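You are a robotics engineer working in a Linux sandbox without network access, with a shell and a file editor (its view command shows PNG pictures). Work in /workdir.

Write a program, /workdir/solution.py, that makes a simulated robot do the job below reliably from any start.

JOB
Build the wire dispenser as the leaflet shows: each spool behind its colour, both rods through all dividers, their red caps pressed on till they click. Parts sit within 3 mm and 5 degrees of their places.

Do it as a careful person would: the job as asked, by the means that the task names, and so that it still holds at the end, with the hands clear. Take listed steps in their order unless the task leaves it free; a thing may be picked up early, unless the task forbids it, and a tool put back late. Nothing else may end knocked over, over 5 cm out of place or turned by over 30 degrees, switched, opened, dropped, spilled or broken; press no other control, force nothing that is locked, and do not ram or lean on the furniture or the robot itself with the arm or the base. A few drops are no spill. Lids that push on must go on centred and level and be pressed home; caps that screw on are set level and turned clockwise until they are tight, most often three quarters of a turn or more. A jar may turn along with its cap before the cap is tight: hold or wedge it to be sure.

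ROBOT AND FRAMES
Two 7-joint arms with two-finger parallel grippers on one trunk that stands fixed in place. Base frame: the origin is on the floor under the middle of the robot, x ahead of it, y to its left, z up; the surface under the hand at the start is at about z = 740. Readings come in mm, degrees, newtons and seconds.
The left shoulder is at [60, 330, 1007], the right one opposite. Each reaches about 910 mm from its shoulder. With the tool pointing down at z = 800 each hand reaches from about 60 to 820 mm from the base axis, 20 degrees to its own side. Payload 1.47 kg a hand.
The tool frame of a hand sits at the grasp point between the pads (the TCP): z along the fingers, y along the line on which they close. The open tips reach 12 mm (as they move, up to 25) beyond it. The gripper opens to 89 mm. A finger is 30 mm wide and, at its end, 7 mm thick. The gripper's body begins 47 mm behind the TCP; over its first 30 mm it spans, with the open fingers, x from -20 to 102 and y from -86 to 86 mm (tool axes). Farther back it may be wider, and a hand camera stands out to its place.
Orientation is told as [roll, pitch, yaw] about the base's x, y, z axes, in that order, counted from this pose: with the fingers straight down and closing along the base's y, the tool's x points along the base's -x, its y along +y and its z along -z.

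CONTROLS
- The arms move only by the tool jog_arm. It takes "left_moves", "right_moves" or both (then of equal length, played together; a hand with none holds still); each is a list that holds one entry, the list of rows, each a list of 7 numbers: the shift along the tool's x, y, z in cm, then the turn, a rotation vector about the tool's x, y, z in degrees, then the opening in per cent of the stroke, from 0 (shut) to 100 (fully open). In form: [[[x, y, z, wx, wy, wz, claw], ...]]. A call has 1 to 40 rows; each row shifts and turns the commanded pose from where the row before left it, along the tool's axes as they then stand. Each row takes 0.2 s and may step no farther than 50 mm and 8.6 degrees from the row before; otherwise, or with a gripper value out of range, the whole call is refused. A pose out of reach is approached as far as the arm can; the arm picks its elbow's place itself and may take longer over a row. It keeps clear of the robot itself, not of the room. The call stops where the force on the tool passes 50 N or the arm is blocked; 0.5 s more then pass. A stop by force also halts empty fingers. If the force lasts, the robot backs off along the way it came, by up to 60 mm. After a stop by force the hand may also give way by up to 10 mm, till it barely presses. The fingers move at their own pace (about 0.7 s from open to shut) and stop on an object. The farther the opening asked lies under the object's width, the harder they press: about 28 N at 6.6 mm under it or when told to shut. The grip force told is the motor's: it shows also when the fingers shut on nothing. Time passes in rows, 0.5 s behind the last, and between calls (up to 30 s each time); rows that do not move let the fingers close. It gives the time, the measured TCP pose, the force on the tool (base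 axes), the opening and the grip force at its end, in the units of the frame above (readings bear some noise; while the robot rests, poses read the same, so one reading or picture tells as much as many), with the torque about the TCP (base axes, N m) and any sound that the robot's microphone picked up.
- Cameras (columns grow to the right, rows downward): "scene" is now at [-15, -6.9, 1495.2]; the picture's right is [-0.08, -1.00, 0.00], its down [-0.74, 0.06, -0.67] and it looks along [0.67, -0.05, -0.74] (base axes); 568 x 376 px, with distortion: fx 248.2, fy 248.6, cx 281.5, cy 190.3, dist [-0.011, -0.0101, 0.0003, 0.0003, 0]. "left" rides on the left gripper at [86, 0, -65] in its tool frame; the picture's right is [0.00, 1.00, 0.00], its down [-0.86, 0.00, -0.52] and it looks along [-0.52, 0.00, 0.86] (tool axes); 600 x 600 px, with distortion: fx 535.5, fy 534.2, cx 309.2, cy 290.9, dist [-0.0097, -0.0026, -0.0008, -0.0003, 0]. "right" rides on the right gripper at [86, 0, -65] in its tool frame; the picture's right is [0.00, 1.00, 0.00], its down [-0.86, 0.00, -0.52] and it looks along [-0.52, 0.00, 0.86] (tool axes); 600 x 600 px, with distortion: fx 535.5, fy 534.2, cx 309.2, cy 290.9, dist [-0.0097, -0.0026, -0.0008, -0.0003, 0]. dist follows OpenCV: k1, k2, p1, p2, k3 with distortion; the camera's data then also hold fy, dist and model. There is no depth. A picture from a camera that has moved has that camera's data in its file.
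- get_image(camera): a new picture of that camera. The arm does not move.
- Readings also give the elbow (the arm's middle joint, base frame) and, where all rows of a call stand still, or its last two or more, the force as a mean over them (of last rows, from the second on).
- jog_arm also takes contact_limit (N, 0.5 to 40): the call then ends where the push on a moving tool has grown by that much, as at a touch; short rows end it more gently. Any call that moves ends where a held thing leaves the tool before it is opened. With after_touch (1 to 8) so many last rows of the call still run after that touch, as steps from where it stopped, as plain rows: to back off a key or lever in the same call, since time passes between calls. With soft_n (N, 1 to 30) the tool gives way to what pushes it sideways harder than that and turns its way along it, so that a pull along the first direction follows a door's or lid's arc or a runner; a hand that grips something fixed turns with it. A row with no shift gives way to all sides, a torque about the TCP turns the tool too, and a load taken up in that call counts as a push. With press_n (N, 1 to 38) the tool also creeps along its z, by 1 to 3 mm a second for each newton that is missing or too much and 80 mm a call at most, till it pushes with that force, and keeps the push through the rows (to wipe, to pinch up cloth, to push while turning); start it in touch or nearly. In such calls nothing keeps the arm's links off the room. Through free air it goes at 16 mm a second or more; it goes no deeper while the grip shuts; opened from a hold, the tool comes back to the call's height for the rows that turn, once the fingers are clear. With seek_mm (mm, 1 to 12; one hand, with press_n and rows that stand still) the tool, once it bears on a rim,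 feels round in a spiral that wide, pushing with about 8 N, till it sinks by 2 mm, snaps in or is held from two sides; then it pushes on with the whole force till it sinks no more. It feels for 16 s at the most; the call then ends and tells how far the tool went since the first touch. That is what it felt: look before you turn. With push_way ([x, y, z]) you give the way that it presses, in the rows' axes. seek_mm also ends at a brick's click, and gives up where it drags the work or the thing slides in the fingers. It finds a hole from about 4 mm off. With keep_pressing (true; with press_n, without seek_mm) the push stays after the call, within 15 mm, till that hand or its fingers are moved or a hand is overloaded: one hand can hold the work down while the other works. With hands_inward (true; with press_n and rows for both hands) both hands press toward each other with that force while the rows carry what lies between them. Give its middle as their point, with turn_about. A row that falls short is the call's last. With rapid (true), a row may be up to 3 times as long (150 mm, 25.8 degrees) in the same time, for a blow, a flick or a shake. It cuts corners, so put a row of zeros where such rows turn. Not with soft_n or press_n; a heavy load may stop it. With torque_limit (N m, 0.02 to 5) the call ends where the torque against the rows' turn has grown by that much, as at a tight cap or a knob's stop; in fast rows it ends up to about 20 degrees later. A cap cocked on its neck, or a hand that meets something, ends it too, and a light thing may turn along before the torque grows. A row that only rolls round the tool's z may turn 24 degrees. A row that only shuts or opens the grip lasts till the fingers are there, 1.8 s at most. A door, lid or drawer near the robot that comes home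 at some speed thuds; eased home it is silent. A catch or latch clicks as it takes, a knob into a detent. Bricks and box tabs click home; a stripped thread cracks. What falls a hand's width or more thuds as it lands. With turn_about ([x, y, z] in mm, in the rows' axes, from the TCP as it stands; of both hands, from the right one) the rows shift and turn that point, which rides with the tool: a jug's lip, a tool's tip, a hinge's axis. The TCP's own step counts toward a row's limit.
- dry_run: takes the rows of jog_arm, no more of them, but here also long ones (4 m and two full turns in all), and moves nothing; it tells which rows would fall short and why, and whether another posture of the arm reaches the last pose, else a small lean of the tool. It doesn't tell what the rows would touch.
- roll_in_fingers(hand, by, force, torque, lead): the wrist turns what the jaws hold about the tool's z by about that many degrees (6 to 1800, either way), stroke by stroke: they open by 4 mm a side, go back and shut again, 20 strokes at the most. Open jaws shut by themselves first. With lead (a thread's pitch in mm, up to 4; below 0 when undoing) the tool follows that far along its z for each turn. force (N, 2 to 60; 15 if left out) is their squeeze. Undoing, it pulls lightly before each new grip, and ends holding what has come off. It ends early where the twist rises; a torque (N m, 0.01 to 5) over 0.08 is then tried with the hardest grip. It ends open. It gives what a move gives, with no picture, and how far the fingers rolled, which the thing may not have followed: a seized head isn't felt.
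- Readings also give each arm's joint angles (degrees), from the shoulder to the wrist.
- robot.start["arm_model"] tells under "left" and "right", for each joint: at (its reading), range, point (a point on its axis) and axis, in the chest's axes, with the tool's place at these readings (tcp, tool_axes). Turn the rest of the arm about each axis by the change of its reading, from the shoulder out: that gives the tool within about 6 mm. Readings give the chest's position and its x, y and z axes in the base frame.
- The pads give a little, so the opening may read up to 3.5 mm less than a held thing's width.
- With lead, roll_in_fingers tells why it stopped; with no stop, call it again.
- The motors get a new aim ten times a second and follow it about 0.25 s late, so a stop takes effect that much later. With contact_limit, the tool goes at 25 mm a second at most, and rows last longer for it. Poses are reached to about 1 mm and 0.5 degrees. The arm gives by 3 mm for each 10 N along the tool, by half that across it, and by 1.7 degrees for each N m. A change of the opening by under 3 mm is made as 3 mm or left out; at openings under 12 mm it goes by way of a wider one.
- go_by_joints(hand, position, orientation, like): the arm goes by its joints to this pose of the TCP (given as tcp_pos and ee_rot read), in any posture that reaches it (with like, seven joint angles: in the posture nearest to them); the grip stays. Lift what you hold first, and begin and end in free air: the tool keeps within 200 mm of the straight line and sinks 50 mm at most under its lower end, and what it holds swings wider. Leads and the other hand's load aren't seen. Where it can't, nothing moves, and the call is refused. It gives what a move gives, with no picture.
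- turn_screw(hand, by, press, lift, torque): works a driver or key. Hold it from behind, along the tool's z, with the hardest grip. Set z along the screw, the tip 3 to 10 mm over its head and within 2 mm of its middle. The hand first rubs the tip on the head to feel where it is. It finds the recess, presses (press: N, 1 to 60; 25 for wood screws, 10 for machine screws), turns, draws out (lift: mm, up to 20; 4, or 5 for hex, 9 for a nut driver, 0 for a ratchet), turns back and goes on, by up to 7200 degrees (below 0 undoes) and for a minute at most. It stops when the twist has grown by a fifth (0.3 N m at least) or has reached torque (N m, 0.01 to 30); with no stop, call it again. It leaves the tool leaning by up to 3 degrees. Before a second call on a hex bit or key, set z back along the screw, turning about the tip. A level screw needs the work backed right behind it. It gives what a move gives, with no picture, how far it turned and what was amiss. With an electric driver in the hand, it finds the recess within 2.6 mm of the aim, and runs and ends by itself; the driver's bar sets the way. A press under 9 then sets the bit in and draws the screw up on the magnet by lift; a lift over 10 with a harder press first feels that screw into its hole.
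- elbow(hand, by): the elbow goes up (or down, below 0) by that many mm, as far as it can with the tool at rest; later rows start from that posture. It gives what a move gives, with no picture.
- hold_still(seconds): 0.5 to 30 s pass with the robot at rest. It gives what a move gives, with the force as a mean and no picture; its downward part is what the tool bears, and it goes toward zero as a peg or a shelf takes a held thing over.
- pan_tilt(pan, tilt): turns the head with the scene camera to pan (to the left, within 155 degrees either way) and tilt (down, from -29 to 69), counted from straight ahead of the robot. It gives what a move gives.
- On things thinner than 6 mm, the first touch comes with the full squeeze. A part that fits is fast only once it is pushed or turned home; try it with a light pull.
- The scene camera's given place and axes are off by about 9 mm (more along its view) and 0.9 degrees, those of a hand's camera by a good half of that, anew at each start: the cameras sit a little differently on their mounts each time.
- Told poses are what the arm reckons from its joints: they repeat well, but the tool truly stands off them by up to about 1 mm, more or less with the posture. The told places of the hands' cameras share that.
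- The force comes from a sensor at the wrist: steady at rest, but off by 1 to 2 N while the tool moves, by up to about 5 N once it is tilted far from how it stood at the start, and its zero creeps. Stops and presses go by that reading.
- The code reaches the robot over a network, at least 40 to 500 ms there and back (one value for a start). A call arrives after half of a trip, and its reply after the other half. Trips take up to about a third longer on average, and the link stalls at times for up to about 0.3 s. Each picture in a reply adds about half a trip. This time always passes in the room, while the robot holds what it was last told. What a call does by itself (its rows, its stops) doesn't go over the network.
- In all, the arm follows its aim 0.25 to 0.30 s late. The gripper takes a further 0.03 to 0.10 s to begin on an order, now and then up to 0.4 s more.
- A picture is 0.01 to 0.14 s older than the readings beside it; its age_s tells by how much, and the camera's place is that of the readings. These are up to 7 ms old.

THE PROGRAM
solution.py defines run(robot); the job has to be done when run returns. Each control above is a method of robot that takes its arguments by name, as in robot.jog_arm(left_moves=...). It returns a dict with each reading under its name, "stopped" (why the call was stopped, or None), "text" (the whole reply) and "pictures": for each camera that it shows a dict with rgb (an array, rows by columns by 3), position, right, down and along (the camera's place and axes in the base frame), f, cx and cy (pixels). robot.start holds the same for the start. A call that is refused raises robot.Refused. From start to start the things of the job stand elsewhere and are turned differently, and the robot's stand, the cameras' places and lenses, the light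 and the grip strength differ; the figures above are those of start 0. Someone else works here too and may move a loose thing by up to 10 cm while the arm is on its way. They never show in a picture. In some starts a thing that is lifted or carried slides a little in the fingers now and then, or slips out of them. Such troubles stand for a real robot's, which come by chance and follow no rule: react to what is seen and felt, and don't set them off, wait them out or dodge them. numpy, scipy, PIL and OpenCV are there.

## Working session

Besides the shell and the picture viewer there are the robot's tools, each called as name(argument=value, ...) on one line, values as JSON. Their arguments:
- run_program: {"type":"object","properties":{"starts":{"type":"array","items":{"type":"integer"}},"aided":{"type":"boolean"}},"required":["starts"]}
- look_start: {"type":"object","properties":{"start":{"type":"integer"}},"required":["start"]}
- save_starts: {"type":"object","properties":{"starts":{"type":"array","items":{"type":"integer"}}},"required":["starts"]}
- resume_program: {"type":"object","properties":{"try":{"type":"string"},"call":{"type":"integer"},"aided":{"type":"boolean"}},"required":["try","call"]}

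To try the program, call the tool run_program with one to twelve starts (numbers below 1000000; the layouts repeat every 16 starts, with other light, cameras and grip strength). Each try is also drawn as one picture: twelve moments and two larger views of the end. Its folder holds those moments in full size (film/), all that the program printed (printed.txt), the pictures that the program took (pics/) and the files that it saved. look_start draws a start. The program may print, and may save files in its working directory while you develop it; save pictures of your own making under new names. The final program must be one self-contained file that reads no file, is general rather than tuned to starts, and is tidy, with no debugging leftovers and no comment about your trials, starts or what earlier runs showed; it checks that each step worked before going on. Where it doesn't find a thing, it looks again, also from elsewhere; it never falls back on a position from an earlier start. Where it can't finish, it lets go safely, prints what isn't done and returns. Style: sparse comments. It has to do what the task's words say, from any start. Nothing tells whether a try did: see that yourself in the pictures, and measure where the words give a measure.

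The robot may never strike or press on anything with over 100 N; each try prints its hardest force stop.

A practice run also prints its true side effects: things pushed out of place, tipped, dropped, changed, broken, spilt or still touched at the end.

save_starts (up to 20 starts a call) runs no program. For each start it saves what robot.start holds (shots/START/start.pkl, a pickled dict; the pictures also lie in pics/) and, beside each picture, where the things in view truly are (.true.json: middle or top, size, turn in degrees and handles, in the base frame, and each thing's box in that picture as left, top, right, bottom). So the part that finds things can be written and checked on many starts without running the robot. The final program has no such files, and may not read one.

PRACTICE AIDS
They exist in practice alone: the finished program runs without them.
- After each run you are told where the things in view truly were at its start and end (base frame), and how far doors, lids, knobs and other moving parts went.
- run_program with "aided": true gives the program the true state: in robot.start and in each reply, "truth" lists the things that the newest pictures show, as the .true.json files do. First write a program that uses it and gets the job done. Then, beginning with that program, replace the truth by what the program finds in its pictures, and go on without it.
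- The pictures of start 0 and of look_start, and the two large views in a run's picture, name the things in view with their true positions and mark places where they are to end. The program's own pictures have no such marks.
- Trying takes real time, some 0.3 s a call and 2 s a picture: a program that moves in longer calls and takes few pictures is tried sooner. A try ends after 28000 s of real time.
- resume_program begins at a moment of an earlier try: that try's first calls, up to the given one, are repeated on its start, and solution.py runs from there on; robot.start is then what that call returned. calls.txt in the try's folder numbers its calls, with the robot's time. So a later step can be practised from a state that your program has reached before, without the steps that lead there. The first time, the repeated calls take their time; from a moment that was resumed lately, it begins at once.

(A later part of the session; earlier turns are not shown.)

```bash
cd /workdir && wc -l src/*.py dev/*.py dev/*.sh && cat src/10_geom.py src/20_shapes.py
```

```text
   103 src/10_geom.py
   167 src/20_shapes.py
   186 src/30_view.py
   268 src/40_find.py
   227 src/50_arm.py
   175 src/60_bench.py
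   353 src/70_job.py
    59 dev/base.py
    14 dev/cal.py
    20 dev/e1.py
    33 dev/e2.py
    32 dev/e3.py
    19 dev/e4.py
    12 dev/km.py
    23 dev/m1.py
    15 dev/mont.py
    44 dev/rec.py
    60 dev/shim.py
  1450 dev/sol.py
     6 dev/t1.py
    18 dev/t10.py
    12 dev/t11.py
    18 dev/t12.py
    28 dev/t13.py
    16 dev/t14.py
    31 dev/t2.py
    20 dev/t3.py
    13 dev/t4.py
     8 dev/t5.py
    10 dev/t6.py
     3 dev/t7.py
    14 dev/t8.py
     3 dev/t9.py
    71 dev/vis.py
     3 dev/lg.sh
  3534 total
"""Builds the wire dispenser: dividers, spools, rods, caps. Lengths in mm, angles in degrees."""
import itertools

import cv2
import numpy as np
from scipy.optimize import least_squares, linear_sum_assignment
from scipy.spatial.transform import Rotation

TABLE_Z = 740.0
BASE_H = 22.0
SLOT_DEPTH = 14.0
PITCH = 35.0
SLOTS = [(2.5 - i) * PITCH for i in range(6)]
BAYS = [(2 - i) * PITCH for i in range(5)]
DIVIDER_H = 82.0
TOP = DIVIDER_H - SLOT_DEPTH
HOLE_X, HOLE_Z = 23.0, TOP - 11.0
AXLE_Z = TOP - 38.0
OUTER = SLOTS[0] + 4.0
SHAFT, HEAD = 197.0, 15.0
CAP_L = 17.0
STROKE = 88.8
ELBOW_OUT = {'left': 350.0, 'right': 500.0}
HUES = {'red': 0.0, 'yellow': 46.0, 'green': 150.0, 'blue': 216.0}
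COLOURS = [*HUES, 'black']


class Trouble(Exception):
    pass


class BaseLost(Trouble):
    pass


class Slipped(Trouble):
    def __init__(self, arm):
        super().__init__(f'a part slipped out of the {arm.name} hand')


# ---------------------------------------------------------------- poses (4 x 4)

def frame(p=(0, 0, 0), R=np.eye(3)):
    T = np.eye(4)
    T[:3, :3], T[:3, 3] = R, p
    return T


def shift(x=0.0, y=0.0, z=0.0):
    return frame((x, y, z))


def turn(x=0.0, y=0.0, z=0.0):
    return frame(R=Rotation.from_rotvec([x, y, z], degrees=True).as_matrix())


def nudge(v):
    return shift(*v[:3]) @ turn(*v[3:6])


def offset(T):
    return np.r_[T[:3, 3], Rotation.from_matrix(T[:3, :3]).as_rotvec(degrees=True)]


def inv(T):
    return frame(-T[:3, :3].T @ T[:3, 3], T[:3, :3].T)


def apply(T, P):
    return np.asarray(P, float) @ T[:3, :3].T + T[:3, 3]


def heading(T):
    return np.degrees(np.arctan2(T[1, 0] - T[0, 1], T[0, 0] + T[1, 1]))


def level(T):
    return shift(*T[:3, 3]) @ turn(z=heading(T))


def wrap(angle, period=360.0):
    return (angle + period / 2) % period - period / 2


def unit(v):
    return v / np.maximum(np.linalg.norm(v, axis=-1, keepdims=True), 1e-9)


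def apart(A, B):
    return np.linalg.norm(A[:3, 3] - B[:3, 3])


DOWN = frame(R=np.diag([-1.0, 1.0, -1.0]))


def tool(yaw, lean=0.0):
    """Fingers down at this yaw, then swung toward the camera's side by lean."""
    return turn(z=yaw) @ DOWN @ turn(y=lean)


def tip_reach(opening):
    return 25.0 - 13.0 * (opening / STROKE) ** 2.6


# ---------------------------------------------------------------- edge models of the parts

class Shape:
    """Edge points with their tangents and the normals of the two faces that meet there."""

    def __init__(self, boxes, shiny=False):
        self.boxes, self.shiny = boxes, shiny
        self.rows = np.zeros((0, 4, 3))
        self.tubes = []

    def line(self, a, b, n1, n2, gap=4.0):
        a, b = np.array(a, float), np.array(b, float)
        length = np.linalg.norm(b - a)
        count = max(3, int(length / gap))
        end = min(2.0, 0.3 * length) / length
        self.add([(a + (b - a) * t, unit(b - a), n1, n2) for t in np.linspace(end, 1 - end, count)])

    def outline(self, corners, normal, side=1.0, gap=4.0):
        corners = np.array(corners, float)
        for a, b in zip(corners, np.roll(corners, -1, 0)):
            wall = unit(np.cross(b - a, normal)) * side if side else normal
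            self.line(a, b, normal, wall, gap)

    def rim(self, centre, radius, facing, side=1.0, count=32):
        face = np.array([0.0, facing, 0.0])
        for a in np.arange(count) * 2 * np.pi / count:
            out = np.array([np.cos(a), 0.0, np.sin(a)])
            self.add([(centre + radius * out, (-out[2], 0, out[0]), face, out * side if side else face)])

    def tube(self, radius, y0, y1, gap=4.0):
        self.tubes += [(radius, y) for y in np.linspace(y0, y1, max(2, int(abs(y1 - y0) / gap)))]

    def add(self, rows):
        self.rows = np.concatenate([self.rows, np.array(rows, float)])

    def seen_from(self, eye):
        P, T, N1, N2 = self.rows.transpose(1, 0, 2)
        sight = unit(eye - P)
        a, b = (sight * N1).sum(1), (sight * N2).sum(1)
        # A crease beside a face seen at a grazing angle blurs into that face's far edge.
        keep = (np.maximum(a, b) > 0.12) & ~((np.minimum(a, b) > 0.0) & (np.minimum(a, b) < 0.15))
        P, T = P[keep], T[keep]
        if self.tubes:
            radius, y = np.array(self.tubes).T
            spread = np.arccos(np.minimum(radius / np.hypot(eye[0], eye[2]), 1.0))
            for way in (-1, 1):
                a = np.arctan2(eye[2], eye[0]) + way * spread
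                P = np.vstack([P, np.c_[radius * np.cos(a), y, radius * np.sin(a)]])
                T = np.vstack([T, np.tile([0.0, 1.0, 0.0], (len(y), 1))])
        return P, T

    def solid(self, pose, grow=1.0):
        return [(pose, np.array(lo) - grow, np.array(hi) + grow) for lo, hi in self.boxes]


class Group:
    """Several parts as one model; those that are not outlined only hide the others."""
    shiny = False

    def __init__(self, parts, outlined):
        self.parts, self.outlined = parts, outlined

    def seen_from(self, eye):
        points, tangents = [], []
        for i, (shape, pose) in enumerate(self.parts):
            if shape in self.outlined:
                P, T = shape.seen_from(apply(inv(pose), eye))
                P = apply(pose, P)
                keep = ~hidden(eye, P, solids_of(self.parts[:i] + self.parts[i + 1:]))
                points.append(P[keep])
                tangents.append(T[keep] @ pose[:3, :3].T)
        return np.vstack(points), np.vstack(tangents)


def solids_of(parts, within=np.eye(4)):
    return [solid for shape, pose in parts for solid in shape.solid(within @ pose)]


def rectangle(x0, x1, y0, y1):
    return [(x0, y0, 0), (x1, y0, 0), (x1, y1, 0), (x0, y1, 0)]


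def base_shape():
    """Origin in the middle of the top; the colour tags lie along the -x edge."""
    s, up = Shape([((-58, -108, -BASE_H), (58, 108, 0))]), (0, 0, 1)
    s.outline(rectangle(-57.85, 57.85, -107.6, 107.6), up, 0, 5.0)
    for y in SLOTS:
        s.outline(rectangle(-42.45, 42.45, y - 4.42, y + 4.42), up, 0, 8.0)
    for y in BAYS:
        s.line((-46, y - 12, 0.2), (-46, y + 12, 0.2), up, up)
        for side in (-12, 12):
            s.line((-58, y + side, 0.2), (-46, y + side, 0.2), up, up)
    return s


def divider_shape():
    """Origin in the middle of the foot; y runs through the sheet."""
    s = Shape([((-42, -4, 0), (42, 4, DIVIDER_H))])
    half = [(41.9, 0), (41.9, 75.8), (35, 82), (9, 82), (4.5, 74), (4.5, 40)]
    ring = half + [(-x, z) for x, z in half[::-1]]
    for facing in (-1, 1):
        s.outline([(x, 3.95 * facing, z) for x, z in ring], (0, facing, 0), -facing, 3.0)
        for x in (-HOLE_X, HOLE_X):
            s.rim(np.array([x, 4.0 * facing, DIVIDER_H - 11]), 3.8, facing, 0, 12)
    ring = np.array([(x, 0, z) for x, z in ring], float)
    walls = unit(np.cross(np.roll(ring, -1, 0) - ring, (0, -1, 0)))
    for i, corner in enumerate(ring):
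        s.line(corner - (0, 4, 0), corner + (0, 4, 0), walls[i - 1], walls[i], 2.0)
    return s


def spool_shape():
    """Origin in the middle; y is the axis."""
    s = Shape([((-25, -12.5, -25), (25, 12.5, 25))])
    for facing in (-1, 1):
        s.rim(np.array([0, 12.5 * facing, 0]), 25.0, facing, count=56)
        s.tube(25.0, 10.8 * facing, 11.8 * facing)
        s.tube(4.0, 15.3 * facing, 16.3 * facing)
    s.tube(22.3, -7, 7, 2.5)
    return s


def rod_shape():
    """Origin at the head's shoulder; y runs to the tip."""
    s = Shape([((-3, 0, -3), (3, SHAFT, 3)), ((-8, -HEAD, -8), (8, 0, 8))], shiny=True)
    s.tube(3.0, 3, SHAFT - 4, 3.0)
    s.tube(8.0, -HEAD + 2, -2, 2.0)
    s.rim(np.zeros(3), 8.0, 1, count=24)
    s.rim(np.array([0, -HEAD, 0]), 7.6, -1, count=24)
    s.rim(np.array([0, SHAFT, 0]), 1.4, 1, count=8)
    return s


def cap_shape():
    """Origin in the middle; the bore opens toward -y."""
    s = Shape([((-8, -CAP_L / 2, -8), (8, CAP_L / 2, 8))])
    s.tube(7.95, -7, 6.5, 1.5)
    s.rim(np.array([0, -CAP_L / 2, 0]), 7.9, -1, count=36)
    s.rim(np.array([0, CAP_L / 2 - 0.3, 0]), 7.5, 1, count=36)
    s.rim(np.array([0, -CAP_L / 2, 0]), 3.3, -1, 0, 16)
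    return s


BASE, DIVIDER, SPOOL, ROD, CAP = base_shape(), divider_shape(), spool_shape(), rod_shape(), cap_shape()


def hand_solid(pose, opening):
    o, tip = opening / 2, tip_reach(opening)
    boxes = [((-35, -90, -160), (35, 90, -40))]
    for lo, hi in (((-16, o - 0.5, tip - 20), (16, o + 8.5, tip + 1)), ((-17, o - 0.5, -45), (17, o + 24, tip - 17))):
        boxes += [(lo, hi), ((lo[0], -hi[1], lo[2]), (hi[0], -lo[1], hi[2]))]
    return [(pose, np.array(lo, float), np.array(hi, float)) for lo, hi in boxes]


def hidden(eye, P, solids):
    out = np.zeros(len(P), bool)
    for pose, lo, hi in solids:
        back = inv(pose)
        start = apply(back, eye)
        way = apply(back, P) - start
        way[np.abs(way) < 1e-9] = 1e-9
        a, b = (lo - start) / way, (hi - start) / way
        enter, leave = np.minimum(a, b).max(1), np.maximum(a, b).min(1)
        out |= (enter < leave) & (enter < 1) & (leave > 0)
    return out
```

```bash
cd /workdir && cat src/30_view.py src/40_find.py
```

```text
# ---------------------------------------------------------------- pictures

class View:
    """A picture with its camera's pose and the solids known to stand in it, all in one frame."""

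    def __init__(self, picture, mount=np.eye(4), gains=np.ones(3), solids=()):
        u, _, vt = np.linalg.svd(np.array([picture[k] for k in ('right', 'down', 'along')], float).T)
        self.told = frame(picture['position'], u @ vt)
        self.pose = self.told @ mount
        self.focal = np.array([picture['f'], picture.get('fy', picture['f'])], float)
        self.centre = np.array([picture['cx'], picture['cy']], float)
        self.dist = np.array(picture.get('dist', np.zeros(5)), float)
        self.solids = list(solids)
        rgb = cv2.GaussianBlur(np.asarray(picture['rgb'], np.float32), (0, 0), 0.8) * np.float32(gains)
        self.rgb = rgb * np.float32(70.0 / max(rgb.mean(), 1.0))
        self.size = np.array(rgb.shape[1::-1])
        self.hsv = cv2.cvtColor(cv2.GaussianBlur(self.rgb, (0, 0), 0.9), cv2.COLOR_RGB2HSV)
        # Highlights on steel leave the tint alone, so shiny parts are outlined in it.
        self.tint = 2.5 * (self.rgb - 0.92 * self.rgb.mean(2, keepdims=True))
        self.gradients = {}

    @property
    def eye(self):
        return self.pose[:3, 3]

    def move_by(self, T):
        self.pose = T @ self.pose
        self.solids = [(T @ pose, lo, hi) for pose, lo, hi in self.solids]

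    def project(self, P):
        q = (np.asarray(P, float) - self.eye) @ self.pose[:3, :3]
        depth = np.maximum(q[..., 2], 1.0)
        x, y = np.clip(q[..., 0] / depth, -1.6, 1.6), np.clip(q[..., 1] / depth, -1.6, 1.6)
        k1, k2, p1, p2, k3 = self.dist
        r2 = x * x + y * y
        g = 1 + r2 * (k1 + r2 * (k2 + r2 * k3))
        bent = np.stack([x * g + 2 * p1 * x * y + p2 * (r2 + 2 * x * x),
                         y * g + p1 * (r2 + 2 * y * y) + 2 * p2 * x * y], -1)
        return bent * self.focal + self.centre

    def on_level(self, uv, z):
        K = np.array([[self.focal[0], 0, self.centre[0]], [0, self.focal[1], self.centre[1]], [0, 0, 1]])
        flat = cv2.undistortPoints(np.array(uv, float).reshape(-1, 1, 2), K, self.dist)[:, 0]
        ray = np.c_[flat, np.ones(len(flat))] @ self.pose[:3, :3].T
        return self.eye + ray * ((z - self.eye[2]) / np.minimum(ray[:, 2], -0.05))[:, None]

    def inside(self, uv, margin=0):
        return ((uv >= margin) & (uv <= self.size - 1 - margin)).all(-1)

    def shows(self, P, solids=(), margin=4):
        return self.inside(self.project(P), margin) & ~hidden(self.eye, P, self.solids + list(solids))

    def colour_at(self, P):
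        return sample(self.rgb, self.project(P))

    def slopes(self, blur, shiny):
        if (blur, shiny) not in self.gradients:
            soft = cv2.GaussianBlur(self.tint / 80 if shiny else np.log(self.rgb + 12), (0, 0), blur)
            self.gradients[blur, shiny] = [cv2.Sobel(soft, -1, *d) * blur / 8 for d in ((1, 0), (0, 1))]
        return self.gradients[blur, shiny]

    def plan(self, z, step):
        """The picture as a map of the level z: the points, their colours, and which of them are seen."""
        rim = self.on_level(np.array([(0, 0), (0, 1), (1, 0), (1, 1)]) * (self.size - 1), z)[:, :2]
        lo, hi = np.maximum(rim.min(0), self.eye[:2] - 450), np.minimum(rim.max(0), self.eye[:2] + 450)
        x, y = np.meshgrid(np.arange(lo[0], hi[0], step), np.arange(lo[1], hi[1], step))
        P = np.stack([x, y, np.full_like(x, z)], -1)
        return P, self.colour_at(P), self.shows(P.reshape(-1, 3), margin=1).reshape(x.shape)


def sample(image, uv):
    uv = np.asarray(uv, np.float32)
    flat = uv.reshape(-1, 2)
    padded = np.resize(flat, (len(flat) // 1000 + 1, 1000, 2))
    out = cv2.remap(image, padded, None, cv2.INTER_LINEAR, borderMode=cv2.BORDER_REPLICATE)
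    return out.reshape(-1, *image.shape[2:])[:len(flat)].reshape(*uv.shape[:-1], *image.shape[2:])


def visible_edges(shape, view, pose, solids):
    P, T = shape.seen_from(apply(inv(pose), view.eye))
    keep = view.shows(apply(pose, P), solids, margin=6)
    return P[keep], T[keep]


def find_edges(shape, view, pose, P, T, reach):
    """For each model point, the best colour step within reach pixels across its edge."""
    uv = view.project(apply(pose, P))
    along = unit(view.project(apply(pose, P + 0.3 * T)) - uv)
    across = np.c_[-along[:, 1], along[:, 0]]
    s = np.arange(-reach - 1, reach + 1.01, 0.5)
    grid = uv[:, None] + s[:, None] * across[:, None]
    image = view.tint if shape.shiny else view.rgb
    profile = np.mean([sample(image, grid + k * along[:, None]) for k in (-2, -1, 0, 1, 2)], 0)
    step = np.linalg.norm(profile[:, 2:] - profile[:, :-2], axis=2)
    floor = 0.035 * np.linalg.norm(profile[:, 2:-2], axis=2) + (3.0 if shape.shiny else 1.5)
    a, b, c, s = step[:, :-2], step[:, 1:-1], step[:, 2:], s[2:-2]
    merit = np.where((b >= a) & (b >= c) & (b > floor), np.sqrt(b) * np.exp(-0.7 * (s / reach) ** 2), 0)
    i = np.arange(len(P)), merit.argmax(1)
    at = s[i[1]] + 0.25 * (a[i] - c[i]) / np.minimum(a[i] - 2 * b[i] + c[i], -1e-6)
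    return uv + at[:, None] * across, across, merit[i] > 0, at


def misfit(view, pose, P, uv, across):
    return ((view.project(apply(pose, P)) - uv) * across).sum(1)


def match(shape, view, pose, solids, reach):
    P, T = visible_edges(shape, view, pose, solids)
    if not len(P):
        return P, np.zeros((0, 2)), np.zeros((0, 2))
    uv, across, found, _ = find_edges(shape, view, pose, P, T, reach)
    return P[found], uv[found], across[found]


def support(shape, views, pose, solids=()):
    """The share of the model's visible edge points that lie on an edge in the pictures."""
    hits = []
    for view in views:
        P, T = visible_edges(shape, view, pose, solids)
        if len(P):
            _, _, found, at = find_edges(shape, view, pose, P, T, 3)
            hits += list(found & (np.abs(at) < 1.3))
    return np.sum(hits) / max(len(hits), 20)


def solve(residuals, x, prior, scale):
    """Gauss-Newton with Cauchy weights; prior is the spread allowed to each unknown."""
    for _ in range(4):
        r = residuals(x)
        J = np.stack([(residuals(x + 1e-3 * e) - r) / 1e-3 for e in np.eye(len(x))], 1)
        w = 1 / (1 + (r / scale) ** 2) / max(scale, 1.0) ** 2 if scale else np.ones(len(r))
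        x = x - np.linalg.solve(J.T @ (J * w[:, None]) + np.diag(prior ** -2.0), J.T @ (w * r) + x / prior ** 2)
    return x


def fit(shape, views, pose, prior, solids=(), reaches=(8, 5, 3, 2)):
    x, prior = np.zeros(6), np.array(prior, float)
    for reach in reaches:
        pairs = [(view, match(shape, view, pose @ nudge(x), solids, reach)) for view in views]

        def residuals(x):
            at = pose @ nudge(x)
            return np.concatenate([misfit(view, at, *m) for view, m in pairs])

        x = solve(residuals, x, prior, max(0.6, reach / 4))
    pose = pose @ nudge(x)
    return pose, support(shape, views, pose, solids)


def outline_score(shape, view, trials, P, T, blur):
    gx, gy = view.slopes(blur, shape.shiny)
    uv, ahead = (view.project(np.einsum('nij,mj->nmi', trials[:, :3, :3], Q) + trials[:, None, :3, 3])
                 for Q in (P, P + T))
    along = unit(ahead - uv)
    gx, gy = sample(gx, uv), sample(gy, uv)
    across = np.linalg.norm(gy * along[..., :1] - gx * along[..., 1:], axis=-1)
    lengthwise = np.linalg.norm(gx * along[..., :1] + gy * along[..., 1:], axis=-1)
    return (view.inside(uv) * (across - lengthwise) / (across + lengthwise + 0.12)).mean(1)


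def vote(shape, views, pose, trials, solids=(), blur=2.0):
    """How well the outline lies on edges at each of the trial poses near pose."""
    total = np.zeros(len(trials))
    for view in views:
        P, T = visible_edges(shape, view, pose, solids)
        if len(P) >= 8:
            pick = np.linspace(0, len(P) - 1, min(len(P), 110)).astype(int)
            total += outline_score(shape, view, trials, P[pick], T[pick], blur)
    return total


def search(shape, views, pose, spans, prior, solids=(), keep=4):
    """Tries a grid of offsets (half span, step) about pose and fits the best few."""
    axes = [np.arange(-span, span + 1e-6, step) if span else [0.0] for span, step in spans]
    grid = np.array(list(itertools.product(*axes)))
    trials = np.tile(np.eye(4), (len(grid), 1, 1))
    trials[:, :3, 3], trials[:, :3, :3] = grid[:, :3], Rotation.from_rotvec(grid[:, 3:], degrees=True).as_matrix()
    trials = pose @ trials
    score, steps, fits = vote(shape, views, pose, trials, solids), np.array([s for _, s in spans]), []
    for _ in range(keep):
        best = score.argmax()
        fits.append(fit(shape, views, trials[best], prior, solids, (6, 4, 3, 2)))
        score[(np.abs(grid - grid[best]) < 1.5 * steps + 1e-6).all(1)] = -np.inf
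    return max(fits, key=lambda f: f[1])


# ---------------------------------------------------------------- finding things

def traits(rgb):
    """Blueness and greyness, which hardly depend on the light."""
    log = np.log(rgb + 4)
    blue = log[..., 2] - log[..., 0]
    return blue, log.mean(-1)


def spot_base(view, top_z, loaded):
    """Candidate poses of the base, by matching its plan against the picture's."""
    step = 2.0
    P, rgb, seen = view.plan(top_z, step)
    blue, light = traits(rgb)
    table = np.median(np.sort(blue[seen])[seen.sum() // 2:])
    plain = np.clip((table - blue) / 0.45, 0, 1)
    bright = np.clip((light - np.median(light[seen]) + 0.35) / 0.35, 0, 1)
    tinted = np.clip((np.ptp(np.log(rgb + 4), axis=-1) - 0.75) / 0.4, 0, 1)
    grey = np.where(seen, 2 * plain * bright * (1 - tinted) - 1, 0).astype(np.float32)
    half = 70
    grey = cv2.copyMakeBorder(grey, half, half, half, half, cv2.BORDER_CONSTANT)
    u, v = np.meshgrid(*[np.arange(-half, half + 1) * step] * 2)
    found = []
    for yaw in range(-180, 180, 4):
        c, s = np.cos(np.radians(yaw)), np.sin(np.radians(yaw))
        x, y = c * u + s * v, c * v - s * u
        plate = (abs(x) < 58) & (abs(y) < 108)
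        middle = (abs(x) < 42) & (abs(y) < OUTER)
        tags = plate & (x < -46) & (abs(y) < 82) & (abs(wrap(y, PITCH)) < 12)
        slots = middle & (abs(wrap(y + PITCH / 2, PITCH)) < 4.4)
        around = (abs(x) < 68) & (abs(y) < 118) & ~plate
        margin = plate & ~tags & ~middle
        pattern = margin / margin.sum() - 0.6 * around / around.sum() - 0.4 * tags / tags.sum()
        if not loaded:
            pattern += 0.5 * (middle & ~slots) / (middle & ~slots).sum() - 0.5 * slots / slots.sum()
        score = cv2.matchTemplate(grey, pattern.astype(np.float32), cv2.TM_CCORR)
        at = np.unravel_index(score.argmax(), score.shape)
        found.append((score[at] / (2 if loaded else 3), shift(*P[at]) @ turn(z=yaw)))
    found.sort(key=lambda f: -f[0])
    return [pose for score, pose in found[:3] if score > 0.35]


def base_in(view, top_z, load=()):
    model = Group([(BASE, np.eye(4)), *load], (BASE, DIVIDER))
    prior = (10, 10, 1.0 if load else 10, 0.5, 0.5, 4)
    fits = [fit(model, [view], pose, prior, (), (10, 6, 3, 2)) for pose in spot_base(view, top_z, bool(load))]
    pose, share = max(fits, key=lambda f: f[1], default=(None, 0))
    return pose if share > 0.7 else None


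def calibrate(views, poses):
    """The camera's true seat on the hand and the base's pose, from the base as found in each view."""
    pairs = [match(BASE, view, pose, (), 2) for view, pose in zip(views, poses)]
    mount, base = inv(views[0].told) @ views[0].pose, level(poses[0])
    prior = np.r_[5, 5, 8, 0.7, 0.7, 0.7, 20, 20, 20, 0.1, 0.1, 5, [0.35, 0.35, 0.35, 0.08, 0.08, 0.08] * len(views)]

    def residuals(x):
        out = []
        for view, pair, wobble in zip(views, pairs, x[12:].reshape(-1, 6)):
            view.pose = view.told @ mount @ nudge(x[:6])
            out.append(misfit(view, base @ nudge(x[6:12]) @ nudge(wobble), *pair))
        return np.concatenate(out)

    x = solve(residuals, solve(residuals, np.zeros(len(prior)), prior, None), prior, 0.8)
    if np.median(np.abs(residuals(x))) > 0.7 or np.abs(x[12:] / prior[12:]).max() > 6:
        return None
    return mount @ nudge(x[:6]), level(base @ nudge(x[6:12]))


def white_gains(view, base):
    P = apply(base, [(x, y, 0) for x in range(-36, 37, 8) for y in BAYS])
    grey = np.median(view.colour_at(P[view.shows(P)]), 0)
    return grey.mean() / grey


def colour_costs(rgb, white):
    """How unlike each of the five colours a sample is."""
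    hue, saturation, value = cv2.cvtColor(np.float32([[rgb]]), cv2.COLOR_RGB2HSV)[0, 0]
    chroma = saturation * value / white
    pale = max(0.0, 1 - chroma / 0.16)
    return [abs(wrap(hue - h)) / 40 + 2 * pale for h in HUES.values()] + [chroma / 0.12 + max(0, value / white - 0.55)]


def tag_colours(view, base):
    """The colour of each bay, from left to right."""
    white = np.median(view.colour_at(apply(base, [(-40, y, 0) for y in BAYS])))
    tags = [np.median(view.colour_at(apply(base, [(x, y + d, 0) for x in (-55, -52, -49) for d in (-7, 0, 7)])), 0)
            for y in BAYS]
    costs = np.array([colour_costs(rgb, white) for rgb in tags])
    return [COLOURS[i] for i in linear_sum_assignment(costs)[1]]


def wire_colour(view, pose):
    eye = apply(inv(pose), view.eye)
    angles = np.arctan2(eye[2], eye[0]) + np.linspace(-0.7, 0.7, 9)

    def band(radius, ys):
        return view.colour_at(apply(pose, [(radius * np.cos(a), y, radius * np.sin(a)) for a in angles for y in ys]))

    white = np.percentile(band(25, (-11.3, 11.3)).min(1), 65)
    wire = np.median(band(22.3, (-4, -2, 0, 2, 4)), 0)
    costs = colour_costs(wire, white)
    return COLOURS[int(np.argmin(costs))] if min(costs) < 1.2 and white > 1.25 * wire.min() else None


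def masks(view):
    """Pixel classes, with the hands and the leaflet left out."""
    hue, saturation, value = cv2.split(view.hsv)
    table = (abs(wrap(hue - 212)) < 22) & (saturation > 0.2)
    level_v, level_s = (np.median(c[table]) if table.any() else np.median(c) for c in (value, saturation))
    u, v = np.meshgrid(*(np.arange(0, n, 4) for n in view.size))
    ground = view.on_level(np.c_[u.ravel(), v.ravel()], TABLE_Z)
    free = cv2.resize(np.uint8(~hidden(view.eye, ground, view.solids)).reshape(u.shape), tuple(view.size))
    paper = np.uint8((saturation < 0.16) & (value > 0.85 * level_v))
    for outline in cv2.findContours(cv2.morphologyEx(paper, cv2.MORPH_CLOSE, np.ones((5, 5))),
                                    cv2.RETR_EXTERNAL, cv2.CHAIN_APPROX_SIMPLE)[0]:
        if cv2.contourArea(outline) > 4000 and not view.inside(outline[:, 0], 2).all():
            cv2.fillConvexPoly(free, cv2.convexHull(outline), 0)
    classes = {
        'red': (abs(wrap(hue)) < 14) & (saturation > 0.4) & (value > 0.35 * level_v),
        'yellow': (abs(hue - 47) < 9) & (saturation > 0.62) & (value > 0.3 * level_v),
        'green': (abs(hue - 150) < 22) & (saturation > 0.45) & (value > 0.25 * level_v),
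        'blue': (abs(hue - 218) < 14) & (saturation > min(level_s + 0.14, 0.72)) & (value > 0.3 * level_v),
        'black': (value < 0.42 * level_v) & (saturation * value < 0.1 * level_v),
        'grey': (saturation < 0.55 * level_s) & (value < 0.85 * level_v) | (saturation * value < 0.09 * level_v),
        'wood': (abs(hue - 36) < 22) & (saturation > 0.17),
    }
    return {name: mask & (free > 0) for name, mask in classes.items()}


def blobs(view, mask, z, least, most, thin=4.0):
    """Middles, at the level z, of the mask's patches whose area in mm2 lies in a range."""
    scale = (view.eye[2] - z) / view.focal[0]
    size = max(2, int(round(thin / scale)))
    mask = cv2.morphologyEx(np.uint8(mask), cv2.MORPH_CLOSE, np.ones((3, 3)))
    mask = cv2.morphologyEx(mask, cv2.MORPH_OPEN, cv2.getStructuringElement(cv2.MORPH_ELLIPSE, (size, size)))
    _, _, stats, middles = cv2.connectedComponentsWithStats(mask)
    out = []
    for area, uv in zip(stats[1:, cv2.CC_STAT_AREA], middles[1:]):
        P = view.on_level(uv, z)[0]
        if least < area * (((P - view.eye) @ view.pose[:3, 2]) / view.focal[0]) ** 2 < most:
            out.append(P)
    return out


def any_heading(shape, view, P, headings, spans, prior, keep=3):
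    """Like search, for a thing of unknown heading near the point P."""
    grid = np.array(list(itertools.product(*[np.arange(-s, s + 1e-6, d) for s, d in spans])))
    best = []
    for yaw in headings:
        pose = shift(*P) @ turn(z=yaw)
        trials = np.tile(pose, (len(grid), 1, 1))
        trials[:, :3, 3] = apply(pose, grid)
        score = vote(shape, [view], pose, trials)
        best.append((score.max(), trials[score.argmax()]))
    best.sort(key=lambda b: -b[0])
    return max((fit(shape, [view], pose, prior) for _, pose in best[:keep]), key=lambda f: f[1])


def distinct(found, gap):
    out = []
    for item in sorted(found, key=lambda f: -f[1]):
        if all(apart(item[0], other[0]) > gap for other in out):
            out.append(item)
    return out


def upright_dividers(view, table_z):
    wood, step, found = masks(view)['wood'], 1.5, []
    P, rgb, seen = view.plan(table_z + 86, step)
    warm = (sample(np.float32(wood), view.project(P)) * seen).astype(np.float32)
    soft = cv2.GaussianBlur(np.log(rgb + 12), (0, 0), 0.7)
    gx, gy = (cv2.Sobel(soft, -1, *d) / 8 for d in ((1, 0), (0, 1)))
    u, v = np.meshgrid(*[np.arange(-30, 31) * step] * 2)
    best, heads = np.zeros(warm.shape), np.zeros(warm.shape)
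    for yaw in range(-90, 90, 3):
        c, s = np.cos(np.radians(yaw)), np.sin(np.radians(yaw))
        x, y = c * u + s * v, c * v - s * u
        ears = (abs(x) > 7) & (abs(x) < 40)
        across, along = (np.linalg.norm(a * gx + b * gy, axis=-1) for a, b in ((-s, c), (c, s)))
        edge = np.float32(seen * (across - along) / (across + along + 0.04))
        sides = [ears * np.clip(1 - abs(y - side) / step, 0, 1) for side in (-4, 4)]
        ends = np.clip(1 - abs(abs(x) - 41) / 3, 0, 1) * (abs(y) < 3.5)
        crown = ears * (abs(y) < 3.0) * 1.0
        a, b, tips, filled = (cv2.filter2D(image, -1, np.float32(k / k.sum()))
                              for image, k in ((edge, sides[0]), (edge, sides[1]), (-edge, ends), (warm, crown)))
        score = (0.5 * (a + b) + np.minimum(a, b) + 0.5 * tips) * (filled > 0.85)
        heads[score > best], best = yaw, np.maximum(best, score)
    for _ in range(14):
        at = np.unravel_index(best.argmax(), best.shape)
        if best[at] < 0.45:
            break
        pose = shift(*P[at][:2], table_z + 4) @ turn(z=heads[at])
        near = apply(inv(pose), P)
        best[(abs(near[..., 0]) < 50) & (abs(near[..., 1]) < 7)] = 0
        found.append(upright_divider([view], pose, 9))
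    return distinct([f for f in found if f[1] > 0.62], 20)


def lower_part(pose):
    """What its neighbours and the rack may hide of a standing divider."""
    return [(level(pose), np.array([-200, -200, -50.0]), np.array([200, 200, 56.0]))]


def upright_divider(views, pose, span):
    return search(DIVIDER, views, pose, [(span, 3), (span / 2, 1.5), (3, 3), (0, 1), (0, 1), (3, 3)],
                  (5, 3, 3, 0.4, 0.4, 2), lower_part(pose), keep=2)


def rolling_spools(view, table_z):
    """Spools that stand on their rims, as (pose, support, colour)."""
    classes, found = masks(view), []
    for colour in COLOURS:
        for P in blobs(view, classes[colour], table_z + 46, 330, 1700, 8):
            sight = unit(P - view.eye)
            P = P + sight * (table_z + 29 - P[2]) / sight[2]
            pose, share = any_heading(SPOOL, view, P, range(-90, 90, 10), [(6, 3), (8, 2), (0, 1)], (5, 5, 3, 1, 0.01, 6))
            if share > 0.55 and wire_colour(view, pose) == colour:
                found.append((pose, share, colour))
    return distinct(found, 20)


def rolling_spool(views, pose, span):
    return search(SPOOL, views, pose, [(span, 2), (span, 1), (0, 1), (0, 1), (0, 1), (3, 3)], (4, 4, 4, 1.5, 0.01, 3), keep=2)


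def lying_rods(view, table_z):
    found = []
    for P in blobs(view, masks(view)['grey'], table_z + 20, 110, 520, 10):
        yaws = np.arange(-180, 180, 1.0)
        trials = [shift(*P) @ turn(z=yaw) @ shift(x, HEAD / 2, 0) for yaw in yaws for x in (-3, -1.5, 0, 1.5, 3)]
        sides = np.array([(x, y, 0) for x in (-3, 3) for y in np.arange(8, SHAFT - 5, 6.0)])
        score = outline_score(ROD, view, np.array(trials), sides, np.tile([0, 1.0, 0], (len(sides), 1)), 1.2)
        if score.max() > 0.2:
            pose, share = lying_rod([view], trials[score.argmax()], 6)
            if share > 0.6 and steel(view, pose):
                found.append((pose, share))
    return distinct(found, 10)


def steel(view, pose):
    """Whether a grey shaft and a black head lie at this pose."""
    shaft, head = (apply(pose, [(0, y, 0) for y in ys]) for ys in (np.arange(8, SHAFT - 5, 5.0), (-11, -7.5, -4)))
    shaft = view.colour_at(shaft[view.shows(shaft)])
    if len(shaft) < 10:
        return False
    grey = np.mean(np.ptp(shaft, axis=1) < 0.35 * shaft.max(1)) > 0.7
    return grey and (not view.shows(head).all() or np.median(view.colour_at(head)) < 0.7 * np.median(shaft))


def lying_rod(views, pose, span):
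    return search(ROD, views, pose, [(span / 2, 1), (span, 2), (6 * (len(views) > 1), 2), (0, 1), (0, 1), (1, 0.5)],
                  (3, 3, 6, 1.0, 0.01, 2), keep=2)


def lying_caps(view, table_z):
    found = []
    for P in blobs(view, masks(view)['red'], table_z + 16, 130, 480, 6):
        pose, share = any_heading(CAP, view, P, range(-90, 90, 10), [(2, 1), (2, 1), (0, 1)], (3, 3, 6, 2, 0.01, 8))
        if share > 0.6:
            found.append((pose, share))
    return distinct(found, 10)



def lying_cap(views, pose, span):
    return search(CAP, views, pose, [(span, 1.5), (span, 1.5), (3, 1.5), (0, 1), (0, 1), (0, 1)], (3, 3, 4, 3, 0.01, 4), keep=2)
```

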